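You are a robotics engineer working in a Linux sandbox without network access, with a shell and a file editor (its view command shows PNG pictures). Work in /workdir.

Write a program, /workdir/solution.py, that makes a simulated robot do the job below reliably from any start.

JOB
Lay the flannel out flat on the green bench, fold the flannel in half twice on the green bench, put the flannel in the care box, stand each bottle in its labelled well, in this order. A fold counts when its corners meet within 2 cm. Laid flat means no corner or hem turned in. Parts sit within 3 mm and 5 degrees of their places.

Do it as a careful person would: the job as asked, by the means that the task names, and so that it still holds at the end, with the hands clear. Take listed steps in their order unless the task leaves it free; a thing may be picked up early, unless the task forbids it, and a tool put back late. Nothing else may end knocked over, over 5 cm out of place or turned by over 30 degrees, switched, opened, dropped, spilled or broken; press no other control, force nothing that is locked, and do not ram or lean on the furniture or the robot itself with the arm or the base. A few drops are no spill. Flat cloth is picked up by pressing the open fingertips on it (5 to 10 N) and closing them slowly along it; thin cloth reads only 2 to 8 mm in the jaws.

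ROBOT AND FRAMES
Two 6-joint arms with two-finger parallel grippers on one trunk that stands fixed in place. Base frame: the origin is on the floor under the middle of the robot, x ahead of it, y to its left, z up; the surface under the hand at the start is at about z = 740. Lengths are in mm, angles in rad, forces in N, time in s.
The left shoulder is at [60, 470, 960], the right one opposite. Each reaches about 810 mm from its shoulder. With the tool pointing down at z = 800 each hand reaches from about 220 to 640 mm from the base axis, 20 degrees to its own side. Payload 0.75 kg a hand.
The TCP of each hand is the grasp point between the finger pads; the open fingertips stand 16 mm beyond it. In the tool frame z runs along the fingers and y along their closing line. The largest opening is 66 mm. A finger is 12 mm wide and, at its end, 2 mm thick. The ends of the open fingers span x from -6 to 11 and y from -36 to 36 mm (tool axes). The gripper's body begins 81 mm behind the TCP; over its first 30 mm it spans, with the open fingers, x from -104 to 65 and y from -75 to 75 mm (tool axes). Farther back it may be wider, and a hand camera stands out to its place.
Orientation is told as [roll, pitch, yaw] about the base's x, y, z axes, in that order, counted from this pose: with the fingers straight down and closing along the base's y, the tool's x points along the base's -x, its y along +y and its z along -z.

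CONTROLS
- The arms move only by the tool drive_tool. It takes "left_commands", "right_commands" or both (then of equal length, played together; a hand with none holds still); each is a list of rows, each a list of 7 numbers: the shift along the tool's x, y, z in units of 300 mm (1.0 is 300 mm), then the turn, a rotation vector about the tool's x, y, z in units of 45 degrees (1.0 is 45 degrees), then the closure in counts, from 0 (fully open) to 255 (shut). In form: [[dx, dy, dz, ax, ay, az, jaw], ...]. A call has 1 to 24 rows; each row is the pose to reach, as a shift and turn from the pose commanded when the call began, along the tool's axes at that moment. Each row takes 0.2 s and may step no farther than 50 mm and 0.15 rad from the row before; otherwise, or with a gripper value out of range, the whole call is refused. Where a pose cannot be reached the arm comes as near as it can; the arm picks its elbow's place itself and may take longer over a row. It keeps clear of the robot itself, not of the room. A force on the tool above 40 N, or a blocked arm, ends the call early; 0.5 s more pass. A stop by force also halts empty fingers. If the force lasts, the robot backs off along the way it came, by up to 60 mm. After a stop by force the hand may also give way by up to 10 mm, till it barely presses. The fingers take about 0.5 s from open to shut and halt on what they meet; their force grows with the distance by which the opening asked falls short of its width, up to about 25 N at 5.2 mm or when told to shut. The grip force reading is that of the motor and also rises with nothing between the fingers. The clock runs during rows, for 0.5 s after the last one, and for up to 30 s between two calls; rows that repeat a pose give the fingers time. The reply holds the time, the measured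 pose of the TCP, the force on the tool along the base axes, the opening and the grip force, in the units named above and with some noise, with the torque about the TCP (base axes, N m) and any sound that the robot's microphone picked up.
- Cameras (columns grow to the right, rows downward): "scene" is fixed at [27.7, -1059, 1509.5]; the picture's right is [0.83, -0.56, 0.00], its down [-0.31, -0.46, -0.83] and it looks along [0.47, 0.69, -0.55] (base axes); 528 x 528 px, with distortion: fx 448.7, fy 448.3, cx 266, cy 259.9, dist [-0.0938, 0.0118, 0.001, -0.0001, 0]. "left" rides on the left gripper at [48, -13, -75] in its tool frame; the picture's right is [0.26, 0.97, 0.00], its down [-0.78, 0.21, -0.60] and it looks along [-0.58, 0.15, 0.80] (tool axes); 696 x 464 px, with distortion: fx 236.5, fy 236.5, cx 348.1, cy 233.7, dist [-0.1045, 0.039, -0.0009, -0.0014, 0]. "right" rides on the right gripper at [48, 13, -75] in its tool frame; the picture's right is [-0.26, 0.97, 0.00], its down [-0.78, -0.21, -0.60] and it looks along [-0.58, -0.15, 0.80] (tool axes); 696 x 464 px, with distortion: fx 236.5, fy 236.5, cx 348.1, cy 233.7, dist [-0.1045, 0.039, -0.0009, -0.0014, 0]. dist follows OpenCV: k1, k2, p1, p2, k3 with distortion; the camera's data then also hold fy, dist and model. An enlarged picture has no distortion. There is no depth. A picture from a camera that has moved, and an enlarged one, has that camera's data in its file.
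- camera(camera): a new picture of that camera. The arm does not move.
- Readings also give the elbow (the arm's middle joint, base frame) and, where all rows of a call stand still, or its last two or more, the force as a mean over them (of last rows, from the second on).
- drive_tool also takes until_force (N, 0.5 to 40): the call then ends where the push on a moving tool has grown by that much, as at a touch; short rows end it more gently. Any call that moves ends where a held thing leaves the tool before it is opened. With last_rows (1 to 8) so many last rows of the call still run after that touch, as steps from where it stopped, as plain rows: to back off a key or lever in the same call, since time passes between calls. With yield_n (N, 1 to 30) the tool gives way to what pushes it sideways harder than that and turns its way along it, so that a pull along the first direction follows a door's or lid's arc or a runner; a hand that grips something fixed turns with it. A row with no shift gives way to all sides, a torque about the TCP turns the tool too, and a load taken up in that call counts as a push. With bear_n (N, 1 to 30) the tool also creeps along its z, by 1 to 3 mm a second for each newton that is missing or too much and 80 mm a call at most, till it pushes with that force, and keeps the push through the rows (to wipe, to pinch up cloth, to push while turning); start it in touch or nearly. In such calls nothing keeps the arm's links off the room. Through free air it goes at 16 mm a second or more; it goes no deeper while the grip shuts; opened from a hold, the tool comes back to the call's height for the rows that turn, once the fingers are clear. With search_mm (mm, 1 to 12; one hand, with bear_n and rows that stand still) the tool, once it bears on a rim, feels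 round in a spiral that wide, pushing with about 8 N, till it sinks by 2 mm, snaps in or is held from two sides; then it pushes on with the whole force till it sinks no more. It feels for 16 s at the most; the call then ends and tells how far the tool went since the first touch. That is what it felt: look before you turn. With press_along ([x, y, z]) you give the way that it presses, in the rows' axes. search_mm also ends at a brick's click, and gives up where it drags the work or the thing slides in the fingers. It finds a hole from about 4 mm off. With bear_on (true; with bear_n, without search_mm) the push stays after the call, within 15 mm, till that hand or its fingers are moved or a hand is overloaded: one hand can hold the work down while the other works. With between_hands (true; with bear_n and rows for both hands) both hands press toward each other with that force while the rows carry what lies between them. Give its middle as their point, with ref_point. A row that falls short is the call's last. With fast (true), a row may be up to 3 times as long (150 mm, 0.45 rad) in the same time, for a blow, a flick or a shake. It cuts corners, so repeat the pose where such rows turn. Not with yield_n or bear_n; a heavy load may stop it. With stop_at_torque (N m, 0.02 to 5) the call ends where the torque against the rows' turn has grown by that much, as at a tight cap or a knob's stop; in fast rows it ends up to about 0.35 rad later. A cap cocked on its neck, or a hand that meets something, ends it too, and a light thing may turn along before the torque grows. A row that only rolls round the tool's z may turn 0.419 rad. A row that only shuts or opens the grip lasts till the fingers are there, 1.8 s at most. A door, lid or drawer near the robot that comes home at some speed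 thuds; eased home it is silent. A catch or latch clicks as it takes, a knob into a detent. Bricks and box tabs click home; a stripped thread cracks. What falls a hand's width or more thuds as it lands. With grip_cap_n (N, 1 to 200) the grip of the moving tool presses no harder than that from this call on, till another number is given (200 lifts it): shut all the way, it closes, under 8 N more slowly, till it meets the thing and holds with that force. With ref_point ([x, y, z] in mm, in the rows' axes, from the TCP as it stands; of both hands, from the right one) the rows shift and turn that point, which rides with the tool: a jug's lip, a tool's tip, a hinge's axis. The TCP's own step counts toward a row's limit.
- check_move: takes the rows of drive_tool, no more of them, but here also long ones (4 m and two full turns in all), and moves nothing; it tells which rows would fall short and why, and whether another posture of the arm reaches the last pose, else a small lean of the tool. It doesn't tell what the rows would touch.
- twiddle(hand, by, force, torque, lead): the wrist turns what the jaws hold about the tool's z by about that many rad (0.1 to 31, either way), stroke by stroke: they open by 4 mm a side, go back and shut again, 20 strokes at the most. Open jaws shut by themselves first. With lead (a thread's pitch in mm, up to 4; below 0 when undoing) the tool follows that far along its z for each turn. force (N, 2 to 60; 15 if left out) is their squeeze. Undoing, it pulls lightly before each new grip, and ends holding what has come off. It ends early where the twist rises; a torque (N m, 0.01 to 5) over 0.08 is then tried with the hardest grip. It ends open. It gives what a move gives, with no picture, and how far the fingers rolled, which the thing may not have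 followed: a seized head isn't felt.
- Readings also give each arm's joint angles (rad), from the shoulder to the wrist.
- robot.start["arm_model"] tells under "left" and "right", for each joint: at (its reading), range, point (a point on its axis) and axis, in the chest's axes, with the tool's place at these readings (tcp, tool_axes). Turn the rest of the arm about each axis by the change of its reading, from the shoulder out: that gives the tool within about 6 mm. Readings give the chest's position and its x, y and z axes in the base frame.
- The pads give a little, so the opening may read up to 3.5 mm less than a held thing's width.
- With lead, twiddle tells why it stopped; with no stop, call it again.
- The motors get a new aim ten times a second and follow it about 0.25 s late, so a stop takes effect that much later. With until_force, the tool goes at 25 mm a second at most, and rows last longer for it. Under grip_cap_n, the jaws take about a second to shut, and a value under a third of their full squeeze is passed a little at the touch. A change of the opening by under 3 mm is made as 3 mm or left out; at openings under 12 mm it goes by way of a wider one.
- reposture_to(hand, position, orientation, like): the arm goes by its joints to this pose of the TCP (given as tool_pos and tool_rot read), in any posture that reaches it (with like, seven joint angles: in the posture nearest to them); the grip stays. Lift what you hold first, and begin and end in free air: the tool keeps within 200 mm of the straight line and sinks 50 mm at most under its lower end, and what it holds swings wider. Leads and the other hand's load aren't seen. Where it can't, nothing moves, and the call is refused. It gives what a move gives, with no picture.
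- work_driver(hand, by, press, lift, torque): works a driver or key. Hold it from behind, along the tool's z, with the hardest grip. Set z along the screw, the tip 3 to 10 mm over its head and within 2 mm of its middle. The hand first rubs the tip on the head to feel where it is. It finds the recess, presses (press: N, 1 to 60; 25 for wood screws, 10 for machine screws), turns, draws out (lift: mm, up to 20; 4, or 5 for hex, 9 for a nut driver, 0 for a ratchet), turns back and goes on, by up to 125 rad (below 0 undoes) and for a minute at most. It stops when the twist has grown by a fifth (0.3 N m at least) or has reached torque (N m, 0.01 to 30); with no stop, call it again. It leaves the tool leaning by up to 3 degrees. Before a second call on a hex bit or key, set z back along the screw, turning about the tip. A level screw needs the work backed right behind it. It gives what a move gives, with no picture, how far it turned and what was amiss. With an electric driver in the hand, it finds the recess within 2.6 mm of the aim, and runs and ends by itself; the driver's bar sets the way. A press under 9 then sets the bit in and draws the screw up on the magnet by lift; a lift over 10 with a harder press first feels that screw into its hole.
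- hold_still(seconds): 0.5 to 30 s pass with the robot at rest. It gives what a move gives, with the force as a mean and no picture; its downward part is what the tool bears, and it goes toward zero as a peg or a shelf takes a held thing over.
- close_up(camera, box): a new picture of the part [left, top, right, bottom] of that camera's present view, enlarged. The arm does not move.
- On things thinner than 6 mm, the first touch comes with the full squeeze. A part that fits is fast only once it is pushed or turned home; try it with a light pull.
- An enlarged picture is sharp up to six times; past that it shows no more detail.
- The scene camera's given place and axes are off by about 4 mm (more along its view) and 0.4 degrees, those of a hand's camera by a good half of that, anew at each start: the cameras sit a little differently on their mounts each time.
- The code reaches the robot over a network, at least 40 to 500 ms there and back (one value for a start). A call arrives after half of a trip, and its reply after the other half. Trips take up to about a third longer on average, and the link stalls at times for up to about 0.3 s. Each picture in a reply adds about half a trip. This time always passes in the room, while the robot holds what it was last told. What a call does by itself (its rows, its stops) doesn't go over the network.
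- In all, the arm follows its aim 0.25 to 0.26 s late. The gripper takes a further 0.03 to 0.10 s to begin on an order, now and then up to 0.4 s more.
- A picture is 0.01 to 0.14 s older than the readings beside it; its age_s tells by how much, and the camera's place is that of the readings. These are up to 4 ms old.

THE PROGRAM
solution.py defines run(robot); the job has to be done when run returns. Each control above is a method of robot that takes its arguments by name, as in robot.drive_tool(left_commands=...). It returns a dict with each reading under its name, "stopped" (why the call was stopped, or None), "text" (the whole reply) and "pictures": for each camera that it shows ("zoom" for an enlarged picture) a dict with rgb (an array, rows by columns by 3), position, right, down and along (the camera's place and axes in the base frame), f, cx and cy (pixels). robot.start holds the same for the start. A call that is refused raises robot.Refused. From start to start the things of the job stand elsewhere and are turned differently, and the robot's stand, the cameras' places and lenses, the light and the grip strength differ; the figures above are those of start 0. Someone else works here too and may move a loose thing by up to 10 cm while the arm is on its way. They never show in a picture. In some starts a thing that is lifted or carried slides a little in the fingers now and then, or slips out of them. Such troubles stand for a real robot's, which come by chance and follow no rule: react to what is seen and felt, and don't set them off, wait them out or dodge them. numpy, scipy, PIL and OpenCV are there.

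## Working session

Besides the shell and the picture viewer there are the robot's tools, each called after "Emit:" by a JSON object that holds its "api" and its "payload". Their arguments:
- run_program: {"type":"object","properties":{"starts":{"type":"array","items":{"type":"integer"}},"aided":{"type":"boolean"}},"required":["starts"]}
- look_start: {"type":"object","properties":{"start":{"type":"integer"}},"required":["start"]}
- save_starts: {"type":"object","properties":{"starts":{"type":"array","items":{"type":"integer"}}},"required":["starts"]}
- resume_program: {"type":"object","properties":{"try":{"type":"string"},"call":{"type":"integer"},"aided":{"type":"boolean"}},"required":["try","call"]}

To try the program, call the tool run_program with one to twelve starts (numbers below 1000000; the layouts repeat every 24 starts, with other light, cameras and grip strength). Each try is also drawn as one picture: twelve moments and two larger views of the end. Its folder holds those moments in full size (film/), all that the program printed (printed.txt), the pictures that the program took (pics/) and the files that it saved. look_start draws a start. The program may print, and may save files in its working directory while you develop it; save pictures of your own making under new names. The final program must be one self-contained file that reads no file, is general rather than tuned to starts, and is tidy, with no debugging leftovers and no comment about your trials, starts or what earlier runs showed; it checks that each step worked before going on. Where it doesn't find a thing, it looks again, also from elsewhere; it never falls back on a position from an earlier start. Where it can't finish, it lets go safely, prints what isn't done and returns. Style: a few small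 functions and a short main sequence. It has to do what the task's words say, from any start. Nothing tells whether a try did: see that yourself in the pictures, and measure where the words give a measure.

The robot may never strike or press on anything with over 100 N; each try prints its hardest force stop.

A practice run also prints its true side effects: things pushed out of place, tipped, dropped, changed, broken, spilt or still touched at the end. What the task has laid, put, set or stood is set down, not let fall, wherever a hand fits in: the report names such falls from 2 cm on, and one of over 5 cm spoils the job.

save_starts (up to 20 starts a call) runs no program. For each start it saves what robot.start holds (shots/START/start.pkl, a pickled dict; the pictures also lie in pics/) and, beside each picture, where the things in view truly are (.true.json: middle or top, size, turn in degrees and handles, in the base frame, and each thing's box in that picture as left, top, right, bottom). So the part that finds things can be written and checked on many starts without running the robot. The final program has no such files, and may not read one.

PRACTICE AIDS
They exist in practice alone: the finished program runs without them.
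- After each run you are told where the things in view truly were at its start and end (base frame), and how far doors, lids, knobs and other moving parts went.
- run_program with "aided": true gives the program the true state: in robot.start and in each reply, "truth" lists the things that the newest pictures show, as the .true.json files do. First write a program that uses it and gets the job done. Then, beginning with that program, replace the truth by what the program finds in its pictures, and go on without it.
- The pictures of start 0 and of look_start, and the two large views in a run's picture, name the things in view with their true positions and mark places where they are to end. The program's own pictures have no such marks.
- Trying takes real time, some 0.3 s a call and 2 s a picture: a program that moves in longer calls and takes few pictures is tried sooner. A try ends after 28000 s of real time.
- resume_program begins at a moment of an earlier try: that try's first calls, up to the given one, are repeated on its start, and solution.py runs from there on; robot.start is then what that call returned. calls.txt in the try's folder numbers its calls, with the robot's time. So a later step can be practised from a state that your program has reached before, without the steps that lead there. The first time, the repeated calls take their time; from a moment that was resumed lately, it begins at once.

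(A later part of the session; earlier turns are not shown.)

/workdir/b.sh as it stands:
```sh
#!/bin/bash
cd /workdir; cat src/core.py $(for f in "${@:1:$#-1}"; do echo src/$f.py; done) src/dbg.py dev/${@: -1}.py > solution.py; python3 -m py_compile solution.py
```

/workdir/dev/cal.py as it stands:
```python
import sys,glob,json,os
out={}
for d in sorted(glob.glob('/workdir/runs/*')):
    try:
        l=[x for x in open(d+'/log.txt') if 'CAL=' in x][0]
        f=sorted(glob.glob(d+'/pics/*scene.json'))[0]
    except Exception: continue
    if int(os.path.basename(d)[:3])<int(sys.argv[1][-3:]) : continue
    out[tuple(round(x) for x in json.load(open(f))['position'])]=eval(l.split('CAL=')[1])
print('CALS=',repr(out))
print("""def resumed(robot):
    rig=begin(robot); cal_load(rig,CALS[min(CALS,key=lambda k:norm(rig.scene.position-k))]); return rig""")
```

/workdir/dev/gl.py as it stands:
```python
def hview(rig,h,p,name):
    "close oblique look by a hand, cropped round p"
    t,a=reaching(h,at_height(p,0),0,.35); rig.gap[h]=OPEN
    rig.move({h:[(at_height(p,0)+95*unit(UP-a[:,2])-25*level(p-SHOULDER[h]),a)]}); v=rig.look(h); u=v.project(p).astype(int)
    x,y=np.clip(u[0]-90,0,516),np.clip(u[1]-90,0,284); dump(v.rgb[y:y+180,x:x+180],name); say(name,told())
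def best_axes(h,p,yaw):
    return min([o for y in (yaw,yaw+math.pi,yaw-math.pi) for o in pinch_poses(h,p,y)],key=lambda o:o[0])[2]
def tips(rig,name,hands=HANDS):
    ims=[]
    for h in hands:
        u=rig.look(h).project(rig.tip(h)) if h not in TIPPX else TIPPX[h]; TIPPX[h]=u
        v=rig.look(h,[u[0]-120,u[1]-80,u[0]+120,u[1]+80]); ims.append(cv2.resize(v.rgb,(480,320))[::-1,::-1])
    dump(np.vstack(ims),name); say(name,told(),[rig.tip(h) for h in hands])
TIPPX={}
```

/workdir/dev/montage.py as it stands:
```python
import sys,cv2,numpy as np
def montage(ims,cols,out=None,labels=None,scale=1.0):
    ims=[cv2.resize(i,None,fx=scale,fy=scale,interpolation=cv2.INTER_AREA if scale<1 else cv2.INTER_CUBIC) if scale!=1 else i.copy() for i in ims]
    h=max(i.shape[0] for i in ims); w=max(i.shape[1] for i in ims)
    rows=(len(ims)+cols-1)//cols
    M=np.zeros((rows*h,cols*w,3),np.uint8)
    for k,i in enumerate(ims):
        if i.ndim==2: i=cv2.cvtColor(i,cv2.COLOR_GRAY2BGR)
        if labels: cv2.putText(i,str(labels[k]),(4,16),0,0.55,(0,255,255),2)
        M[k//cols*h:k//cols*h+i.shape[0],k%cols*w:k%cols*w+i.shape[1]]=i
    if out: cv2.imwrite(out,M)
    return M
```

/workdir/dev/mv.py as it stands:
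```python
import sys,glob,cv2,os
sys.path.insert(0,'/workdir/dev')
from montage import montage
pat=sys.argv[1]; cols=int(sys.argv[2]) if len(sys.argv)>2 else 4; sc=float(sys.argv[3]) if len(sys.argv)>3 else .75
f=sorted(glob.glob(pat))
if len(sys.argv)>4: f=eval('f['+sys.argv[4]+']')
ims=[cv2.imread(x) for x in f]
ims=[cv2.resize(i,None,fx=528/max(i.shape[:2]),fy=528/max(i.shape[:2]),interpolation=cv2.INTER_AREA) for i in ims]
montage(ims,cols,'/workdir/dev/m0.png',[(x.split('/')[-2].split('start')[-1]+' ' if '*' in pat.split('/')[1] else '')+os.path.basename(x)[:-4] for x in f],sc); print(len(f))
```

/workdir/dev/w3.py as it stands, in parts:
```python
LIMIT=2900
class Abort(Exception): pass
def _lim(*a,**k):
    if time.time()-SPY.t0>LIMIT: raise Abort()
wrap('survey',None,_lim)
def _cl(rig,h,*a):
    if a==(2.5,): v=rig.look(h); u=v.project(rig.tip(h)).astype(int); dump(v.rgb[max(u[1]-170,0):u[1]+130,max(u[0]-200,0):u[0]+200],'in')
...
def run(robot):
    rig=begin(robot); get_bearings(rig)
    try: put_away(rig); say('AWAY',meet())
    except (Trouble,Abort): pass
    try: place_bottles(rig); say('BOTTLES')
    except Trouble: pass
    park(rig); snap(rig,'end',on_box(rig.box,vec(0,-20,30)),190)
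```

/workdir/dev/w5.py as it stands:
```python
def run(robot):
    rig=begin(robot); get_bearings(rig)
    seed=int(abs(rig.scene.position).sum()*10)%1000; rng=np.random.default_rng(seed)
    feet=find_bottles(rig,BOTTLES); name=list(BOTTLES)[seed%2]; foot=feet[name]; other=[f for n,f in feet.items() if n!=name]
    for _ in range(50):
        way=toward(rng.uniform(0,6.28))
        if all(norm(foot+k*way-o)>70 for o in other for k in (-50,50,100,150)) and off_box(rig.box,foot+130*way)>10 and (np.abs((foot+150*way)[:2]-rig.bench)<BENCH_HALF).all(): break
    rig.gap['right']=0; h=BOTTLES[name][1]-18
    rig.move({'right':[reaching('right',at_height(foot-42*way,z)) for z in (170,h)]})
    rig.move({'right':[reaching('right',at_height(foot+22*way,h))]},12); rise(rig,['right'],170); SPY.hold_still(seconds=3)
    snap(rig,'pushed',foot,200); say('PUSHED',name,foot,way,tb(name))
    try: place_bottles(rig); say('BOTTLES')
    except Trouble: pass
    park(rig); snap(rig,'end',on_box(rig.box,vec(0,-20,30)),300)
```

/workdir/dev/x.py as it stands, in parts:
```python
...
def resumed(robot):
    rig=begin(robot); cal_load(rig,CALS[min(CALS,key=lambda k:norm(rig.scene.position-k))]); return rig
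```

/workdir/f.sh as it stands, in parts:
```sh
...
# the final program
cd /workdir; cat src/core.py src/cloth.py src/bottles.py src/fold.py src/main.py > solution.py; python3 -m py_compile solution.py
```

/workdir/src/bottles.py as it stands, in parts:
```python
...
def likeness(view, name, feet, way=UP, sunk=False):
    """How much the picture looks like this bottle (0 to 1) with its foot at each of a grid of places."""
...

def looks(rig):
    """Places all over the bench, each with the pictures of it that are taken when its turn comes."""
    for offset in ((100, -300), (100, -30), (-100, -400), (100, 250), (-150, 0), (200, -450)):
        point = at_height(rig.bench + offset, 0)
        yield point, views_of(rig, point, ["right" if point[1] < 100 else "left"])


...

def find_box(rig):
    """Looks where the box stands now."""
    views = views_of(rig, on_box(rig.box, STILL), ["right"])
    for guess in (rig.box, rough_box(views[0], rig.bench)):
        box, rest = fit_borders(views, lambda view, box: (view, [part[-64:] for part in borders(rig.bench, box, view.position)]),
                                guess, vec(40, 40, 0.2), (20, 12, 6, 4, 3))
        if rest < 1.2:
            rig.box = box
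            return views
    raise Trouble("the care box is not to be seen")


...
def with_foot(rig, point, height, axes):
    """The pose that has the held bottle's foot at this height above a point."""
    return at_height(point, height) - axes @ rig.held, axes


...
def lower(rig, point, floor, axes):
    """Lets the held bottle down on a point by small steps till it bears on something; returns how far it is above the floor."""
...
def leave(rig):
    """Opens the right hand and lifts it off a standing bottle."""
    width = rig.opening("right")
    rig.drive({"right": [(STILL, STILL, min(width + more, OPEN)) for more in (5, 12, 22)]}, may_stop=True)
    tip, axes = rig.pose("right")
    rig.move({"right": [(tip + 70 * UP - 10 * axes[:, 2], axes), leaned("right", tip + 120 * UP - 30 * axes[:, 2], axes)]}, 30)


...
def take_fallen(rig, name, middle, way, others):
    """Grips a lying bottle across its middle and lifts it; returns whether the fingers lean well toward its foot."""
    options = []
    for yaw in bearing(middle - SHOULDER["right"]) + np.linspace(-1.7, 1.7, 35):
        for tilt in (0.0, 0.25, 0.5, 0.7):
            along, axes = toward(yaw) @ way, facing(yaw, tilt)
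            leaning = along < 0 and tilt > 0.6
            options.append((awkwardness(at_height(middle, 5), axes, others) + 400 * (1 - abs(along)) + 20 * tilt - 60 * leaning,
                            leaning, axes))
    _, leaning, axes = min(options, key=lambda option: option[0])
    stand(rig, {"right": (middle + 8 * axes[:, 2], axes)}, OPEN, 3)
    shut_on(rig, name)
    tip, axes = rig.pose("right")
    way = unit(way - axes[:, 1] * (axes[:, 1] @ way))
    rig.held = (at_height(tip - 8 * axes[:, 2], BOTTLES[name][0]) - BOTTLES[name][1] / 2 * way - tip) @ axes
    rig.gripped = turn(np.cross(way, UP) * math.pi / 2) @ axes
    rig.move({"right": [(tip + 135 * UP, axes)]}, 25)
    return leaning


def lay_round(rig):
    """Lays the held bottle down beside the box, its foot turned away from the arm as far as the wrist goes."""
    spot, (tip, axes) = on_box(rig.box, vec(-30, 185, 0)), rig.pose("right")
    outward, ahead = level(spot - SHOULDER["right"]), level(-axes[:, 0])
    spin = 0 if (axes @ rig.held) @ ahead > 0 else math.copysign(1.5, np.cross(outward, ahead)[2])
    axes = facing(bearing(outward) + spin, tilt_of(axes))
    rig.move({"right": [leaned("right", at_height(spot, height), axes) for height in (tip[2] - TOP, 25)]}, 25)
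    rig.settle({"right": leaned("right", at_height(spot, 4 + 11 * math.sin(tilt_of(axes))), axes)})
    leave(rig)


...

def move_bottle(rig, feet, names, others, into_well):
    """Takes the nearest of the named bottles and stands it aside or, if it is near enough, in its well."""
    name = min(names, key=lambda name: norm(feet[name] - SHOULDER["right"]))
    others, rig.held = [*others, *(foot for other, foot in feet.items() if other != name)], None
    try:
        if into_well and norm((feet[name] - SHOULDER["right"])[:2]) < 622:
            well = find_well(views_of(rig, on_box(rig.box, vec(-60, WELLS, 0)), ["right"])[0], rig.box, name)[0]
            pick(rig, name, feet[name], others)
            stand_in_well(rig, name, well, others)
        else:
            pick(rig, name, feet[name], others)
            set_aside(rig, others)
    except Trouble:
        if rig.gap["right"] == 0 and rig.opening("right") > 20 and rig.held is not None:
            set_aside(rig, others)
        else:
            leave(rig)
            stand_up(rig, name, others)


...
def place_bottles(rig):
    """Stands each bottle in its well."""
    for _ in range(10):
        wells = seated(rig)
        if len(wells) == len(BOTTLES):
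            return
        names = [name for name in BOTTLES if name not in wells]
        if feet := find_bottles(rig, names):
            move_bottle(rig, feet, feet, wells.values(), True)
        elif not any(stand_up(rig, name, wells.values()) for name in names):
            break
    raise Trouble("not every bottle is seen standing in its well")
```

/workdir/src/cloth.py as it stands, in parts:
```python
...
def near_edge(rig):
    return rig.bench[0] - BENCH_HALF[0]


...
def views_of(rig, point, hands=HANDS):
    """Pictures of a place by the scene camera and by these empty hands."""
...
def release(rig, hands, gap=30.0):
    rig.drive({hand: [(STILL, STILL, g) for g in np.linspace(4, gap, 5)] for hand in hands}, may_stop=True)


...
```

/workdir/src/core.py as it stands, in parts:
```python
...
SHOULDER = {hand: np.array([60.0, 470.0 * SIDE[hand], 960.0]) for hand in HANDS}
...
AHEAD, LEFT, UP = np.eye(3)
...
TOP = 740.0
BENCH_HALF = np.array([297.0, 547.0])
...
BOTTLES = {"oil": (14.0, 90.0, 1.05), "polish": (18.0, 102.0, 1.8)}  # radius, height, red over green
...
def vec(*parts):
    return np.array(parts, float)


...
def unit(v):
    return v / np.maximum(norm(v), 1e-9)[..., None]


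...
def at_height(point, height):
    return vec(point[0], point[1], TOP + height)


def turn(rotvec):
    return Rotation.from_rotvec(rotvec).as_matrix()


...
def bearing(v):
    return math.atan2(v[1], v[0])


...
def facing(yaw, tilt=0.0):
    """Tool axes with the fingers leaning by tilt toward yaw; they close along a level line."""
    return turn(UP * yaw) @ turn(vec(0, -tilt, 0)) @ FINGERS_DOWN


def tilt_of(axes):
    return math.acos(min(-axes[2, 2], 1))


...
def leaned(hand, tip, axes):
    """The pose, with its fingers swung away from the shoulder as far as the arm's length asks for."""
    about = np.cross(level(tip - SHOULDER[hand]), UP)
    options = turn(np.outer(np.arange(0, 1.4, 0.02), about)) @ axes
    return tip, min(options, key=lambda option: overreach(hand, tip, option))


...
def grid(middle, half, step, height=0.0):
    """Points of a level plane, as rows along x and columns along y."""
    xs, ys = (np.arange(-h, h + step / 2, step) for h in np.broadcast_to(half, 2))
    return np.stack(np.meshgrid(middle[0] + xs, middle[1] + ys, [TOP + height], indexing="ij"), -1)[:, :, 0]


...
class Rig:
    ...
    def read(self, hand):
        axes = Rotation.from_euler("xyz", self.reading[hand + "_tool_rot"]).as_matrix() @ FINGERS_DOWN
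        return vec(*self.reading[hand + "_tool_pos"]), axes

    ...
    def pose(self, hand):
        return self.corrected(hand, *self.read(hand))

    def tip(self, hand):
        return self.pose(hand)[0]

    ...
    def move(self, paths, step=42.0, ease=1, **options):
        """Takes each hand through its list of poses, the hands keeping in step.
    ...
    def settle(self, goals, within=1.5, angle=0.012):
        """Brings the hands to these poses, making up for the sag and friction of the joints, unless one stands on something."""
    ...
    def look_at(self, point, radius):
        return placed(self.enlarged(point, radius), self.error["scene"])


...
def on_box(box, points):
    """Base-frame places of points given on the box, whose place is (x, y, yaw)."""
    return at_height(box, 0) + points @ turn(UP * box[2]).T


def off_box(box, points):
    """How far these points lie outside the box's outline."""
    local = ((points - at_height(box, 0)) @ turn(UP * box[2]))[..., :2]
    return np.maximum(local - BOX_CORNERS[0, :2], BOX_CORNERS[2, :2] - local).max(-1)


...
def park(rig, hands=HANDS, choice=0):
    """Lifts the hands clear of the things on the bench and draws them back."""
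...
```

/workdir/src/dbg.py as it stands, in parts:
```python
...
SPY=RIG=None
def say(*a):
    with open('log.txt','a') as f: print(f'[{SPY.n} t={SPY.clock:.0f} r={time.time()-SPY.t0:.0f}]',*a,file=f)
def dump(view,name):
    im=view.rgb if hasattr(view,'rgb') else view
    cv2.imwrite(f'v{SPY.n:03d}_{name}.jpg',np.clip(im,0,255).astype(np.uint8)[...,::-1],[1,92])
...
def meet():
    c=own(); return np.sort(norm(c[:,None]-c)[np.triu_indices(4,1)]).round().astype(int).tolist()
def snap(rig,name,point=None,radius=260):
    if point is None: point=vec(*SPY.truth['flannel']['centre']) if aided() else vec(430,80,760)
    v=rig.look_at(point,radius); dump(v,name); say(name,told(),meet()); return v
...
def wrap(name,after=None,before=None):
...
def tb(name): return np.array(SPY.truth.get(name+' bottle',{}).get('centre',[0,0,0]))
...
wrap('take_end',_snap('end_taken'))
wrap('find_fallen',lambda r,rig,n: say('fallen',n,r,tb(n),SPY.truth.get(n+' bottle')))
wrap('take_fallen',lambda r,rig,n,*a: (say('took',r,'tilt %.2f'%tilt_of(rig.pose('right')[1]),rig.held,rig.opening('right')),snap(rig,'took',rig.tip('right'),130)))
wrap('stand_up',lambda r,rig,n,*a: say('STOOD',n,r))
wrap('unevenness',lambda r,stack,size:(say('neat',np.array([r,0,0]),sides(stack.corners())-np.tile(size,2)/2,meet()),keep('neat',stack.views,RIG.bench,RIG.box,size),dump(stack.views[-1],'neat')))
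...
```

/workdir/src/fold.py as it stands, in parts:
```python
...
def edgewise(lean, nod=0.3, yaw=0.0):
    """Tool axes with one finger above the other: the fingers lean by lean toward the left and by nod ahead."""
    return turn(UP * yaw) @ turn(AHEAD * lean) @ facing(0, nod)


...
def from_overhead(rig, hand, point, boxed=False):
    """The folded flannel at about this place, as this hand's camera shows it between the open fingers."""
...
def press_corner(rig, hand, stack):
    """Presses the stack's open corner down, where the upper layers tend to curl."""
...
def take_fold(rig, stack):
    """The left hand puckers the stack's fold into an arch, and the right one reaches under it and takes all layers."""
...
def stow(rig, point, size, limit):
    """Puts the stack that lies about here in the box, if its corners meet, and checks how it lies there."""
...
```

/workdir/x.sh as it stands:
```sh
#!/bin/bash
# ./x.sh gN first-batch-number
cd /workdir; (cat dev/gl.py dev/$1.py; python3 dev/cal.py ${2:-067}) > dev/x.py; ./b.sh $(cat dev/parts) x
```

View /workdir/dev/m0.png

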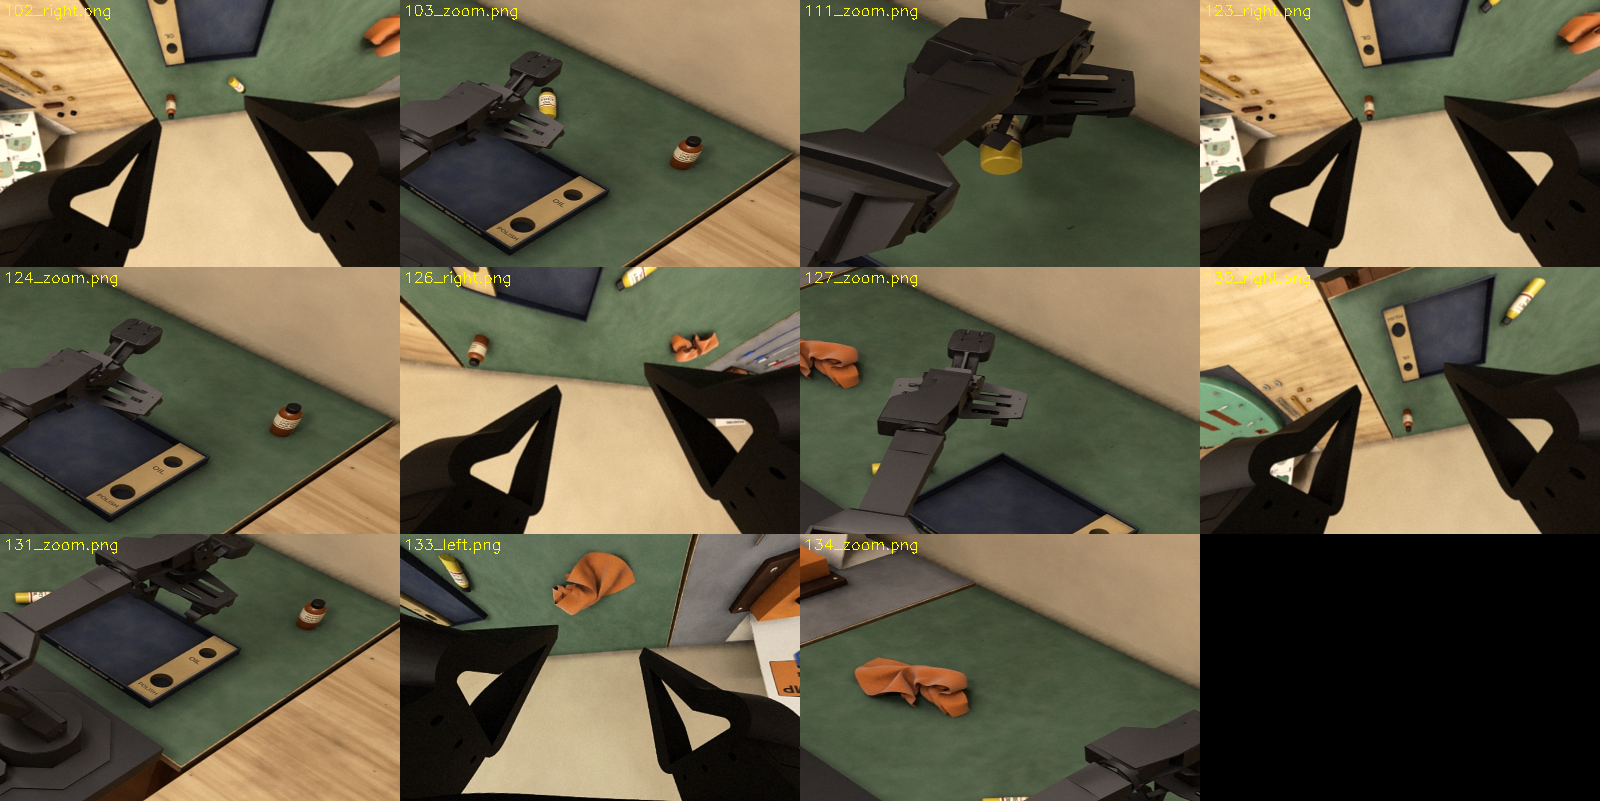

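```bash
cd /workdir && python3 - <<'E'
p='src/bottles.py'; s=open(p).read()
a=s.index('def looks'); b=s.index('def find_box')
s=s[:a]+'''def lookouts(rig):
    """Places all over the bench, each with the hand that can look at it."""
    offsets = (100, -300), (100, -30), (-100, -400), (100, 250), (-150, 0), (200, -450)
    return [(at_height(rig.bench + offset, 0), ["right" if rig.bench[1] + offset[1] < 100 else "left"]) for offset in offsets]


def find_bottles(rig, names):
    """Where these bottles stand on the bench; one that is seen nowhere is left out."""
    places = grid(rig.bench, BENCH_HALF - 10, 3)
    scores = dict.fromkeys(names, 0.0)
    for look, lookout in enumerate(lookouts(rig)):
        for view in views_of(rig, *lookout):
            scores = {name: scores[name] + likeness(view, name, places) * (off_box(rig.box, places) > 5) for name in names}
        if look and all(score.max() > 0.9 for score in scores.values()):
            break
    return {name: places[np.unravel_index(score.argmax(), score.shape)]
            for name, score in scores.items() if score.max() > 0.5}


def find_fallen(rig, name, near):
    """The middle of this bottle and the way from its foot to its cap, if two cameras show it lying; else None."""
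    radius, height, _ = BOTTLES[name]
    ways = turn(np.outer(np.arange(0, math.tau, 0.13), UP)) @ AHEAD
    for look, (point, hands) in enumerate([(at_height(near, 0), ["right"]), *lookouts(rig)]):
        places, views = grid(point, 240, 2.5, radius), views_of(rig, point, hands)
        park(rig, choice=look % 2)
        scores = np.min([[likeness(view, name, places - height / 2 * way, way) for way in ways]
                         for view in (views[0], rig.look_at(point, 330))], 0)
        if scores.max() > 0.4:
            numbers, rows, columns = np.nonzero(scores > 0.8 * scores.max())
            return places[rows, columns].mean(0), unit(ways[numbers].mean(0))
    return None


'''+s[b:]
s=s.replace('for tilt in (0.0, 0.25, 0.5, 0.7):','for tilt in (0.0, 0.25, 0.5, 0.7, 0.85, 1.0):')
a=s.index('def lay_round'); b=s.index('def move_bottle')
s=s[:a]+'''def set_beside_box(rig, standing):
    """Brings the lifted bottle to where the hand can lean sideways, and stands it there or lays it down across the arm."""
    spot, (tip, axes) = vec(max(350, near_edge(rig) + 70), rig.box[1] + 200, TOP), rig.pose("right")
    side = math.copysign(1, np.cross(tip - SHOULDER["right"], -axes[:, 0])[2])
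    yaw = bearing(spot - SHOULDER["right"]) + side * (1.7 if standing else 1.5)
    rig.move({"right": [(at_height(spot, 150), facing(yaw))]}, 25)
    if standing:
        axes = facing(yaw, -tilt_of(rig.gripped))
        rig.move({"right": [with_foot(rig, spot, height, axes) for height in (80, 20)]}, 25)
        rig.settle({"right": with_foot(rig, spot, 12, axes)}, 2.5)
        lower(rig, spot, 0, axes)
    else:
        axes = facing(yaw, tilt_of(axes))
        rig.move({"right": [leaned("right", at_height(spot, height), axes) for height in (100, 25)]}, 25)
        rig.settle({"right": leaned("right", at_height(spot, 4 + 11 * math.sin(tilt_of(axes))), axes)})
    leave(rig)


def stand_up(rig, name, others):
    """Stands this bottle on the bench again, if it has fallen over; returns whether it was seen lying."""
    for count in range(2):
        if not (fallen := find_fallen(rig, name, rig.tip("right"))):
            return count > 0
        try:
            leaning = take_fallen(rig, name, *fallen, others)
            set_beside_box(rig, leaning)
        except Trouble:
            leave(rig)
            break
        if leaning:
            break
    return True


'''+s[b:]
s=s.replace('''    """Stands each bottle in its well."""
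    for _ in range(10):''','''    """Stands each bottle in its well."""
    for _ in range(9):''')
open(p,'w').write(s)
p='src/dbg.py'; s=open(p).read()
s=s.replace("lambda r,rig,n: say('fallen',n,r,tb(n),SPY.truth.get(n+' bottle'))","lambda r,rig,n,*a: say('fallen',n,r,tb(n))")
s=s.replace("wrap('stand_up'","wrap('set_beside_box',lambda r,rig,st: snap(rig,'set',rig.tip('right')-100*UP,130))\nwrap('stand_up'")
open(p,'w').write(s)
p='dev/w5.py'; s=open(p).read()
s='''class Abort(Exception): pass
def _lim(*a,**k):
    if time.time()-SPY.t0>400: raise Abort()
wrap('seated',None,_lim)
'''+s.replace('except Trouble: pass','except (Trouble,Abort): pass')
open(p,'w').write(s)
E
./b.sh cloth bottles fold main w5
```

```text
(no output)
```

Emit:
{"api": "run_program", "payload": {"starts": [0,4,7,10,18], "aided": true}}

```text
start 0: the program ran to its end; ended at 300 s after 270 calls; force stops 0; side effects: none; picture: runs/112_start0/film.png
truly, at the start (base frame, mm): flannel middle [448.0, 121.0, 763.0], its own corners [[504.0, 111.0, 741.0], [465.0, 24.0, 741.0], [409.0, 71.0, 741.0], [458.0, 191.0, 766.0]], 17% lying open; green bench top [498.0, -180.0, 740.0], turned -90.0 degrees; care box top [368.0, -444.0, 744.0], turned -90.0 degrees; polish bottle middle [713.0, -410.0, 791.0], turned 87.0 degrees; oil bottle middle [665.0, -357.0, 785.0], turned 58.0 degrees; care box middle [368.0, -470.0, 756.0], turned -90.0 degrees
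truly, at the end (base frame, mm): flannel middle [448.0, 121.0, 763.0], its own corners [[504.0, 111.0, 741.0], [465.0, 24.0, 741.0], [409.0, 71.0, 741.0], [458.0, 191.0, 766.0]], 17% lying open; green bench top [498.0, -180.0, 740.0], turned -90.0 degrees; care box top [369.0, -462.0, 744.0], turned -92.0 degrees; polish bottle middle [312.0, -590.0, 795.0], turned 54.0 degrees; oil bottle middle [421.0, -596.0, 789.0], turned -9.0 degrees; blue lead middle [299.0, 550.0, 743.0]; blue plug middle [416.0, 490.0, 747.0], turned -90.0 degrees; blue plug middle [416.0, 610.0, 747.0], turned -90.0 degrees; care box middle [368.0, -488.0, 756.0], turned -92.0 degrees

start 4: the program ran to its end; ended at 290 s after 242 calls; force stops 0; side effects: none; picture: runs/112_start4/film.png
truly, at the start (base frame, mm): flannel middle [460.0, 199.0, 765.0], its own corners [[501.0, 184.0, 741.0], [438.0, 103.0, 741.0], [414.0, 166.0, 742.0], [473.0, 348.0, 742.0]], 24% lying open; green bench top [498.0, -80.0, 740.0], turned -90.0 degrees; care box top [368.0, -344.0, 744.0], turned -90.0 degrees; polish bottle middle [630.0, -526.0, 791.0], turned 46.0 degrees; oil bottle middle [573.0, -292.0, 785.0], turned -140.0 degrees; care box middle [368.0, -370.0, 756.0], turned -90.0 degrees
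truly, at the end (base frame, mm): flannel middle [460.0, 199.0, 765.0], its own corners [[501.0, 184.0, 741.0], [438.0, 103.0, 741.0], [414.0, 166.0, 742.0], [473.0, 348.0, 742.0]], 24% lying open; green bench top [498.0, -80.0, 740.0], turned -90.0 degrees; care box top [369.0, -344.0, 744.0], turned -90.0 degrees; oil bottle middle [427.0, -476.0, 789.0], turned -105.0 degrees; blue plug middle [416.0, 590.0, 747.0], turned -90.0 degrees; blue lead middle [299.0, 650.0, 743.0]; blue plug middle [416.0, 710.0, 747.0], turned -90.0 degrees; white plug middle [409.0, 759.0, 746.0], turned -90.0 degrees; saddle middle [408.0, -880.0, 747.0], turned -95.0 degrees

start 7: the program ran to its end; ended at 300 s after 242 calls; force stops 0; side effects: none; picture: runs/112_start7/film.png
truly, at the start (base frame, mm): flannel middle [424.0, 238.0, 760.0], its own corners [[485.0, 242.0, 741.0], [520.0, 174.0, 759.0], [385.0, 178.0, 748.0], [404.0, 365.0, 741.0]], 26% lying open; green bench top [548.0, 20.0, 740.0], turned -90.0 degrees; care box top [418.0, -244.0, 744.0], turned -90.0 degrees; polish bottle middle [605.0, -277.0, 791.0], turned -21.0 degrees; oil bottle middle [603.0, -184.0, 785.0], turned -55.0 degrees; saddle middle [458.0, -780.0, 747.0], turned -95.0 degrees; height wheel middle [413.0, -845.0, 744.0], turned -90.0 degrees; saddle middle [508.0, -780.0, 747.0], turned -91.0 degrees; tailpiece middle [523.0, -835.0, 747.0], turned -92.0 degrees; saddle middle [558.0, -780.0, 747.0], turned -87.0 degrees; bridge bar middle [523.0, -895.0, 745.0], turned -88.0 degrees; saddle middle [608.0, -780.0, 747.0], turned -83.0 degrees; wooden thumb rest middle [628.0, -865.0, 748.0], turned -90.0 degrees
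truly, at the end (base frame, mm): flannel middle [424.0, 238.0, 760.0], its own corners [[485.0, 242.0, 741.0], [520.0, 174.0, 759.0], [385.0, 178.0, 748.0], [404.0, 365.0, 741.0]], 26% lying open; green bench top [548.0, 20.0, 740.0], turned -90.0 degrees; care box top [418.0, -245.0, 744.0], turned -90.0 degrees; polish bottle middle [367.0, -376.0, 795.0], turned -54.0 degrees; oil bottle middle [476.0, -375.0, 789.0], turned -69.0 degrees; care box middle [418.0, -271.0, 756.0], turned -90.0 degrees; blue plug middle [466.0, 690.0, 747.0], turned -90.0 degrees; blue lead middle [349.0, 750.0, 743.0]

start 10: the program ran to its end; ended at 293 s after 251 calls; force stops 0; side effects: none; picture: runs/112_start10/film.png
truly, at the start (base frame, mm): flannel middle [456.0, 218.0, 766.0], its own corners [[498.0, 197.0, 741.0], [421.0, 123.0, 741.0], [430.0, 179.0, 741.0], [494.0, 366.0, 756.0]], 24% lying open; green bench top [598.0, -80.0, 740.0], turned -90.0 degrees; care box top [468.0, -344.0, 744.0], turned -90.0 degrees; polish bottle middle [757.0, -342.0, 791.0], turned -23.0 degrees; oil bottle middle [651.0, -315.0, 785.0], turned 169.0 degrees; saddle middle [508.0, -880.0, 747.0], turned -95.0 degrees; height wheel middle [463.0, -945.0, 744.0], turned -90.0 degrees; saddle middle [558.0, -880.0, 747.0], turned -91.0 degrees
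truly, at the end (base frame, mm): flannel middle [456.0, 218.0, 766.0], its own corners [[498.0, 197.0, 741.0], [421.0, 123.0, 741.0], [430.0, 179.0, 741.0], [494.0, 366.0, 756.0]], 24% lying open; green bench top [598.0, -80.0, 740.0], turned -90.0 degrees; care box top [469.0, -344.0, 744.0], turned -90.0 degrees; polish bottle middle [418.0, -476.0, 795.0], turned -117.0 degrees; oil bottle middle [527.0, -475.0, 789.0], turned 154.0 degrees; blue lead middle [399.0, 650.0, 743.0]; care box middle [469.0, -370.0, 756.0], turned -90.0 degrees; blue plug middle [516.0, 590.0, 747.0], turned -90.0 degrees

start 18: the program ran to its end; ended at 461 s after 432 calls; force stops 0; side effects: none; picture: runs/112_start18/film.png
truly, at the start (base frame, mm): flannel middle [461.0, 294.0, 762.0], its own corners [[525.0, 290.0, 741.0], [500.0, 189.0, 743.0], [392.0, 263.0, 745.0], [476.0, 431.0, 741.0]], 25% lying open; green bench top [598.0, 20.0, 740.0], turned -90.0 degrees; care box top [468.0, -244.0, 744.0], turned -90.0 degrees; polish bottle middle [680.0, -195.0, 791.0], turned -58.0 degrees; oil bottle middle [502.0, -76.0, 785.0], turned -84.0 degrees; saddle middle [508.0, -780.0, 747.0], turned -95.0 degrees; saddle middle [558.0, -780.0, 747.0], turned -91.0 degrees; tailpiece middle [573.0, -835.0, 747.0], turned -92.0 degrees; saddle middle [608.0, -780.0, 747.0], turned -87.0 degrees; bridge bar middle [573.0, -895.0, 745.0], turned -88.0 degrees; saddle middle [658.0, -780.0, 747.0], turned -83.0 degrees; wooden thumb rest middle [678.0, -865.0, 748.0], turned -90.0 degrees
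truly, at the end (base frame, mm): flannel middle [461.0, 294.0, 762.0], its own corners [[525.0, 290.0, 741.0], [500.0, 189.0, 743.0], [392.0, 263.0, 745.0], [476.0, 431.0, 741.0]], 25% lying open; green bench top [598.0, 20.0, 740.0], turned -90.0 degrees; care box top [461.0, -255.0, 744.0], turned -88.0 degrees; polish bottle middle [547.0, 137.0, 758.0], turned 59.0 degrees; oil bottle middle [523.0, -384.0, 789.0], turned -112.0 degrees; care box middle [462.0, -281.0, 756.0], turned -88.0 degrees; blue lead middle [399.0, 750.0, 743.0]; blue plug middle [516.0, 690.0, 747.0], turned -90.0 degrees
```

```bash
cd /workdir; for s in 0 4 7 10 18; do echo "== $s"; grep -E "PUSHED|fallen|took|STOOD|TROUBLE|STOP|picked|BOTTLES|WRIST|lowered" runs/112_start$s/log.txt | grep -v "took \[\[" | sed -E "s/ t=[0-9]+ r=[0-9]+//; s/array//g" | cut -c1-120 | head -16; done
```

```text
== 0
[66] PUSHED oil [ 663.5 -358.7  740. ] [-0.4 -0.9  0. ] [ 656. -397.  754.]
[101] picked polish held [31.5 -0.9 43.5] tilt 0.48 gap 34.6
[111] lowered to -0.8 off [3.3 0. ] [-7.4, 0.4, 6.1]
[154] picked polish held [-1.1  0.2 49.3] tilt 0.01 gap 34.6
[174] lowered to 1.8 off [0.3 0. ] [-3.8, 1.2, 16.4]
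[203] fallen oil (([ 502.5, -348.2,  754. ]), ([-0.4, -0.9,  0. ])) [ 508. -350.  754.]
[207] took True tilt 0.68 [-23.8   0.2  32.8] 25.9
[216] lowered to -2.2 off [ 0. -1.] [-0.6, -3.0, 1.8]
[219] STOOD oil True
[241] picked oil held [-1.9  0.4 35.7] tilt 0.01 gap 26.2
[262] lowered to 0.7 off [ 1.3 -1.1] [-4.5, 2.2, 11.5]
[268] BOTTLES
== 4
[66] PUSHED oil [ 575.  -283.8  740. ] [0.7 0.8 0. ] [ 599. -260.  754.]
[81] TROUBLE the oil bottle is no longer where it was
[88] fallen oil (([ 597.4, -256.3,  754. ]), ([0.6, 0.8, 0. ])) [ 599. -260.  754.]
[96] took False tilt 0.23 [ 42.9  -0.  -22.1] 25.9
[112] fallen oil (([ 354.9, -139.3,  754. ]), ([-0.7,  0.7,  0. ])) [ 355. -142.  754.]
[120] took True tilt 0.71 [-32.4  -0.   23.3] 26.7
[135] lowered to 0.1 off [4.3 1.7] [0.2, -0.6, 3.0]
[138] STOOD oil True
[164] picked oil held [-1.3  1.  36.5] tilt 0.00 gap 26.4
[184] lowered to 0.3 off [0.5 0.5] [-0.2, 1.6, 4.1]
[210] picked polish held [ 5.1  0.1 48.7] tilt 0.08 gap 34.6
[234] lowered to 2.5 off [-0.2  1.2] [-4.0, 0.5, 19.0]
[240] BOTTLES
== 7
[66] PUSHED polish [ 607.1 -278.2  740. ] [ 0.9 -0.5  0. ] [ 660. -312.  758.]
[93] TROUBLE the polish bottle is no longer where it was
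[100] fallen polish (([ 660.8, -310. ,  758. ]), ([ 0.9, -0.5,  0. ])) [ 660. -312.  758.]
[104] took False tilt 0.48 [ 43.4   0.  -34.8] 34.6
[116] fallen polish (([350. , -40.2, 758. ]), ([ 0.8, -0.6,  0. ])) [347. -43. 758.]
[122] took True tilt 0.71 [-40.9   0.   22.6] 34.3
[134] lowered to 0.8 off [4.3 5. ] [-4.8, -12.1, 12.5]
[137] STOOD polish True
[159] picked polish held [-1.4  1.5 46.8] tilt 0.01 gap 34.4
[183] lowered to 0.0 off [-1.  -0.2] [-0.3, -0.2, 6.7]
[211] picked oil held [ 7.7 -0.4 33.9] tilt 0.26 gap 26.3
[234] lowered to 0.3 off [-1.   0.8] [-5.1, -1.7, 2.3]
[240] BOTTLES
== 10
[66] PUSHED polish [ 759.7 -348.8  740. ] [ 0.5 -0.9  0. ] [ 784. -391.  758.]
[95] picked oil held [13.8 -0.4 35.1] tilt 0.24 gap 26.7
[112] lowered to 19.2 off [ 0.7 -0.1] [1.0, 0.9, 10.3]
[133] lowered to 0.0 off [-0.8 -0.7] [-2.7, -0.1, 4.4]
[149] WRIST right [0.096, 0.25, 0.0, 1.918, -0.192, 0.021, 0.187] [600.6, -418.9, 952.0]
[150] TROUBLE the polish bottle is no longer where it was
[151] WRIST right [0.096, 0.25, 0.0, 1.916, -0.192, 0.021, 0.187] [600.9, -418.8, 952.3]
[157] fallen polish (([ 780.2, -391.4,  758. ]), ([ 0.5, -0.8,  0. ])) [ 784. -391.  758.]
[158] WRIST right [0.138, 1.117, 0.0, 1.016, -1.286, 0.105, 1.356] [770.5, -391.5, 767.1]
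[162] took False tilt 0.96 [ 24.   -0.  -53.2] 35.5
[174] fallen polish (([ 369.1, -145.6,  758. ]), ([ 0.7, -0.7,  0. ])) [ 372. -145.  758.]
[182] took True tilt 0.70 [-41.6   0.   21.7] 34.5
[190] lowered to -0.5 off [-0.1 -2.1] [-4.2, -6.5, 3.9]
[193] STOOD polish True
[218] picked polish held [-0.8  0.1 48.6] tilt 0.00 gap 34.8
[243] lowered to -0.4 off [ 4.  -0.7] [-2.4, 1.4, 8.1]
== 18
[66] PUSHED polish [ 691.2 -183.4  740. ] [0.8 0.6 0. ] [ 724. -156.  758.]
[102] picked oil held [10.  -0.8 34.2] tilt 0.20 gap 26.4
[126] lowered to -0.7 off [-1.2 -1.6] [0.9, 0.4, 7.2]
[148] WRIST right [0.483, 0.276, 0.0, 1.885, 0.796, 0.031, -0.857] [546.4, -209.6, 950.9]
[149] TROUBLE the polish bottle is no longer where it was
[150] WRIST right [0.483, 0.276, 0.0, 1.885, 0.798, 0.031, -0.857] [546.7, -209.5, 951.2]
[161] fallen polish (([ 728.7, -146.1,  758. ]), ([0.8, 0.6, 0. ])) [ 724. -156.  758.]
[162] WRIST right [0.428, 1.173, 0.0, 0.93, 0.089, 0.079, -0.141] [716.7, -169.6, 755.3]
[163] WRIST right [0.433, 1.192, 0.0, 0.911, 0.197, 0.049, -0.234] [718.8, -163.2, 754.7]
[164] WRIST right [0.452, 1.194, 0.0, 0.902, 0.185, 0.054, -0.22] [713.2, -149.8, 755.6]
[165] WRIST right [0.45, 1.194, 0.0, 0.902, 0.204, 0.058, -0.239] [713.4, -150.8, 755.0]
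[166] WRIST right [0.45, 1.194, 0.0, 0.899, 0.047, 0.063, -0.079] [714.3, -152.6, 754.9]
[167] WRIST right [0.438, 1.194, 0.0, 0.899, 0.038, 0.065, -0.073] [718.4, -161.0, 754.7]
[168] WRIST right [0.435, 1.194, 0.0, 0.901, 0.101, 0.059, -0.14] [719.8, -163.0, 755.6]
[169] took False tilt 0.98 [ 25.2  -0.  -52.4] 34.6
[172] WRIST right [0.574, 0.979, 0.0, 1.372, 1.215, 1.243, -2.918] [379.7, -52.2, 775.0]
```

```bash
cd /workdir && cat dev/g56.py; cat > dev/g57.py <<'E'
wrap('press_corner',lambda r,rig,h,s: (snap(rig,'pressed',None,130)),lambda rig,h,s: say('unpressed',(own()[:,2]-TOP).round(),meet()))
def run(robot):
    rig=resumed(robot); snap(rig,'begin',None,130)
    try: stow(rig,vec(*SPY.truth['flannel']['centre']),vec(292,310),40)
    except Trouble: pass
    park(rig); snap(rig,'end',on_box(rig.box,vec(0,-20,30)),190)
E
./x.sh g57 101
```

```text
def run(robot):
    rig=resumed(robot)
    stack=from_overhead(rig,'left',vec(420,150,TOP)); c=stack.corners(); out=level(c[3]-c[1])
    def st(n): rig.look_at(c[3],60); o=own(); say(n,(o[:,2]-TOP).round(),(o-o.mean(0))[:,:2].round().tolist(),meet())
    st('start')
    for ins,n,f in ((18,2,5),(18,3,5)):
        stand(rig,{'left':(c[3]-ins*out,facing(bearing(-out),0))},0.0,26)
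        for _ in range(n): rig.bear({'left':[(STILL,STILL,0.0)]*24},f)
        st('pressed')
        rise(rig,['left']); st('after')
    rig.robot.hold_still(seconds=15); st('later')
    corner_gap(rig,'left',stack,55)
```

Emit:
{"api": "resume_program", "payload": {"try": "101_start78", "call": 202, "aided": true}}

```text
start 78: the program ran to its end; ended at 423 s after 54 calls; force stops 0; side effects: none; picture: runs/113_start78/film.png
truly, at the start (base frame, mm): flannel middle [501.0, 163.0, 764.0], its own corners [[552.0, 144.0, 741.0], [515.0, 48.0, 748.0], [477.0, 132.0, 750.0], [504.0, 312.0, 742.0]], 23% lying open; green bench top [548.0, -130.0, 740.0], turned -90.0 degrees; care box top [418.0, -394.0, 744.0], turned -90.0 degrees; polish bottle middle [671.0, -431.0, 791.0], turned -66.0 degrees; oil bottle middle [664.0, -347.0, 785.0], turned 124.0 degrees; saddle middle [458.0, -930.0, 747.0], turned -95.0 degrees; saddle middle [508.0, -930.0, 747.0], turned -91.0 degrees
truly, at the end (base frame, mm): flannel middle [402.0, -398.0, 749.0], its own corners [[329.0, -326.0, 748.0], [331.0, -323.0, 745.0], [318.0, -348.0, 760.0], [324.0, -328.0, 754.0]], 27% lying open; green bench top [548.0, -130.0, 740.0], turned -90.0 degrees; care box top [416.0, -394.0, 744.0], turned -89.0 degrees; polish bottle middle [671.0, -431.0, 791.0], turned -66.0 degrees; oil bottle middle [664.0, -347.0, 785.0], turned 124.0 degrees; blue lead middle [349.0, 600.0, 743.0]; blue plug middle [466.0, 540.0, 747.0], turned -90.0 degrees; blue plug middle [466.0, 660.0, 747.0], turned -90.0 degrees; white plug middle [459.0, 709.0, 746.0], turned -90.0 degrees
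```

```bash
cd /workdir; sed -E "s/ t=[0-9]+ r=[0-9]+//" runs/113_start78/log.txt | cut -c1-170; python3 dev/mv.py "runs/113_*/v*.jpg" 5 0.55
```

```text
[2] begin [[353, 215, 744], [356, 220, 741], [357, 204, 762], [358, 214, 756]] open 0.26 top 764.0 [7, 12, 13, 16, 21, 26]
[5] unpressed [ 4.  1. 22. 16.] [7, 12, 13, 16, 21, 26]
[10] pressed [[352, 215, 744], [355, 220, 741], [354, 205, 757], [356, 217, 751]] open 0.27 top 764.0 [7, 8, 10, 14, 17, 22]
[13] gap 20 left true 22 2d 15 z [4, 1, 17, 11] [[-2, 1], [1, 6], [0, -9], [2, 3]]
[16] box [ 420.4 -394.5] 0.0 [418.0, -394.0, 744.0]
[29] clamp right 6.6
[32] taken [[343, 183, 744], [345, 188, 741], [339, 170, 755], [345, 185, 751]] open 0.25 top 770.0 [6, 8, 10, 17, 17, 24]
[32] gaps [65.5, 6.3]
[37] boxed [[331, -325, 748], [333, -322, 745], [320, -347, 760], [326, -327, 754]] open 0.27 top 768.0 [5, 8, 12, 22, 27, 32]
[37] gaps [65.5, 28.0]
[40] box [ 420.4 -394.5] -0.001 [418.0, -394.0, 744.0]
[43] unpressed [ 8.  5. 20. 14.] [5, 8, 12, 22, 27, 32]
[49] pressed [[329, -326, 748], [331, -323, 745], [318, -348, 760], [324, -328, 754]] open 0.27 top 768.0 [5, 8, 12, 22, 27, 32]
[49] neat [16.  0.  0.] [-8.3  0.1 13.5  8. ] [5, 8, 12, 22, 27, 32]
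[52] gap 31 right true 32 2d 28 z [8, 5, 20, 14] [[4, 5], [6, 8], [-8, -17], [-2, 3]]
[52] TROUBLE the corners of the folded flannel do not meet
[54] end [[329, -326, 748], [331, -323, 745], [318, -348, 760], [324, -328, 754]] open 0.27 top 768.0 [5, 8, 12, 22, 27, 32]
9
```

View /workdir/dev/m0.png

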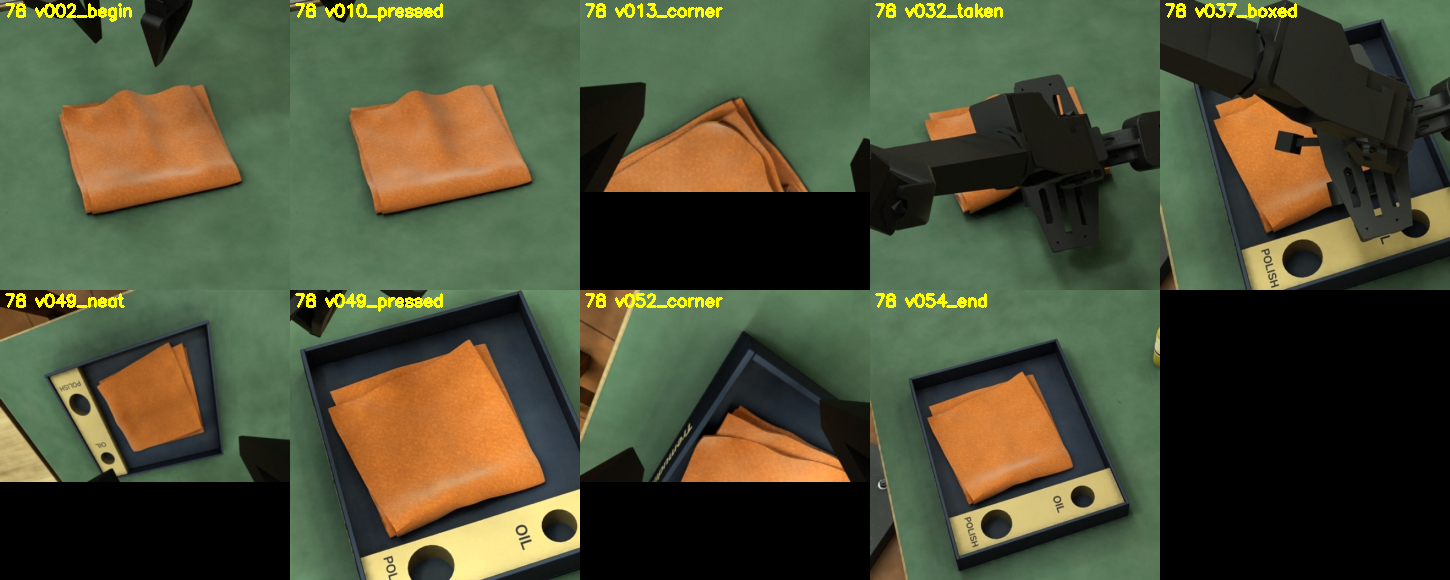

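```bash
cd /workdir && grep -hE "\] (boxed|taken)" runs/10[6-9]_start78/log.txt runs/101_start78/log.txt | cut -c1-150; cat > dev/g58.py <<'E'
def st(rig,n):
    v=rig.look_at(rig.tip('right')+60*LEFT,170); dump(v,n); o=own(); say(n,'tip',rig.tip('right')-on_box(rig.box,STILL),(o-on_box(rig.box,STILL)).round().tolist(),meet())
def put_in_box(rig):
    def pose(y, height, lean):
        return leaned("right", on_box(rig.box, vec(0, y, height)), edgewise(lean, 0, rig.box[2]))
    st(rig,'a')
    rig.move({"right": [pose(200, 45, 0.75), pose(150, 64, 0.85)]}, 22, ease=5); st(rig,'b')
    for p in [pose(70, 62, 0.95), pose(10, 55, 0.9), pose(-15,50,.86), pose(-36, 46, 0.82), pose(-58, 24, 0.72)]:
        rig.move({"right": [p]}, 14, ease=3); st(rig,'c')
    release(rig, ["right"], 28); st(rig,'d')
    rig.move({"right": [pose(-92, 62, 0.72), pose(-100, 130, 0.4)]}, 12); st(rig,'e')
def run(robot):
    rig=resumed(robot); snap(rig,'begin',None,130)
    stack=from_overhead(rig,'left',vec(*SPY.truth['flannel']['centre'])); press_corner(rig,'left',stack)
    take_fold(rig, from_overhead(rig, "left", stack.middle)); put_in_box(rig)
E
./x.sh g58 101
```

```text
[39 t=399 r=112] taken [[328, 203, 744], [331, 208, 741], [331, 193, 763], [331, 205, 749]] open 0.25 top 766.0 [6, 7, 9, 18, 22, 27]
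[44 t=413 r=147] boxed [[343, -309, 748], [344, -309, 745], [340, -322, 764], [343, -310, 756]] open 0.27 top 766.0 [3, 8, 11, 15, 21, 23]
[33 t=390 r=86] taken [[353, 185, 743], [356, 190, 741], [353, 176, 758], [355, 187, 749]] open 0.25 top 772.0 [6, 7, 9, 14, 17, 22]
[38 t=405 r=130] boxed [[348, -309, 748], [348, -308, 745], [341, -324, 761], [343, -312, 756]] open 0.27 top 765.0 [3, 10, 13, 13, 21, 24]
[226 t=376 r=690] taken [[353, 190, 744], [356, 195, 741], [356, 178, 762], [358, 188, 756]] open 0.25 top 768.0 [7, 12, 13, 17, 22, 27]
[231 t=390 r=730] boxed [[348, -310, 748], [349, -309, 745], [344, -326, 763], [348, -313, 760]] open 0.25 top 767.0 [3, 12, 14, 16, 22, 25]
```

Emit:
{"api": "resume_program", "payload": {"try": "101_start78", "call": 202, "aided": true}}

```text
start 78: the program ran to its end; ended at 403 s after 46 calls; force stops 0; side effects: none; picture: runs/114_start78/film.png
truly, at the start (base frame, mm): flannel middle [501.0, 163.0, 764.0], its own corners [[552.0, 144.0, 741.0], [515.0, 48.0, 748.0], [477.0, 132.0, 750.0], [504.0, 312.0, 742.0]], 23% lying open; green bench top [548.0, -130.0, 740.0], turned -90.0 degrees; care box top [418.0, -394.0, 744.0], turned -90.0 degrees; polish bottle middle [671.0, -431.0, 791.0], turned -66.0 degrees; oil bottle middle [664.0, -347.0, 785.0], turned 124.0 degrees; saddle middle [458.0, -930.0, 747.0], turned -95.0 degrees; saddle middle [508.0, -930.0, 747.0], turned -91.0 degrees
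truly, at the end (base frame, mm): flannel middle [418.0, -395.0, 748.0], its own corners [[346.0, -320.0, 747.0], [347.0, -319.0, 745.0], [341.0, -339.0, 760.0], [346.0, -321.0, 758.0]], 26% lying open; green bench top [548.0, -130.0, 740.0], turned -90.0 degrees; care box top [418.0, -394.0, 744.0], turned -90.0 degrees; polish bottle middle [671.0, -431.0, 791.0], turned -66.0 degrees; oil bottle middle [664.0, -347.0, 785.0], turned 124.0 degrees; care box middle [418.0, -420.0, 756.0], turned -90.0 degrees
```

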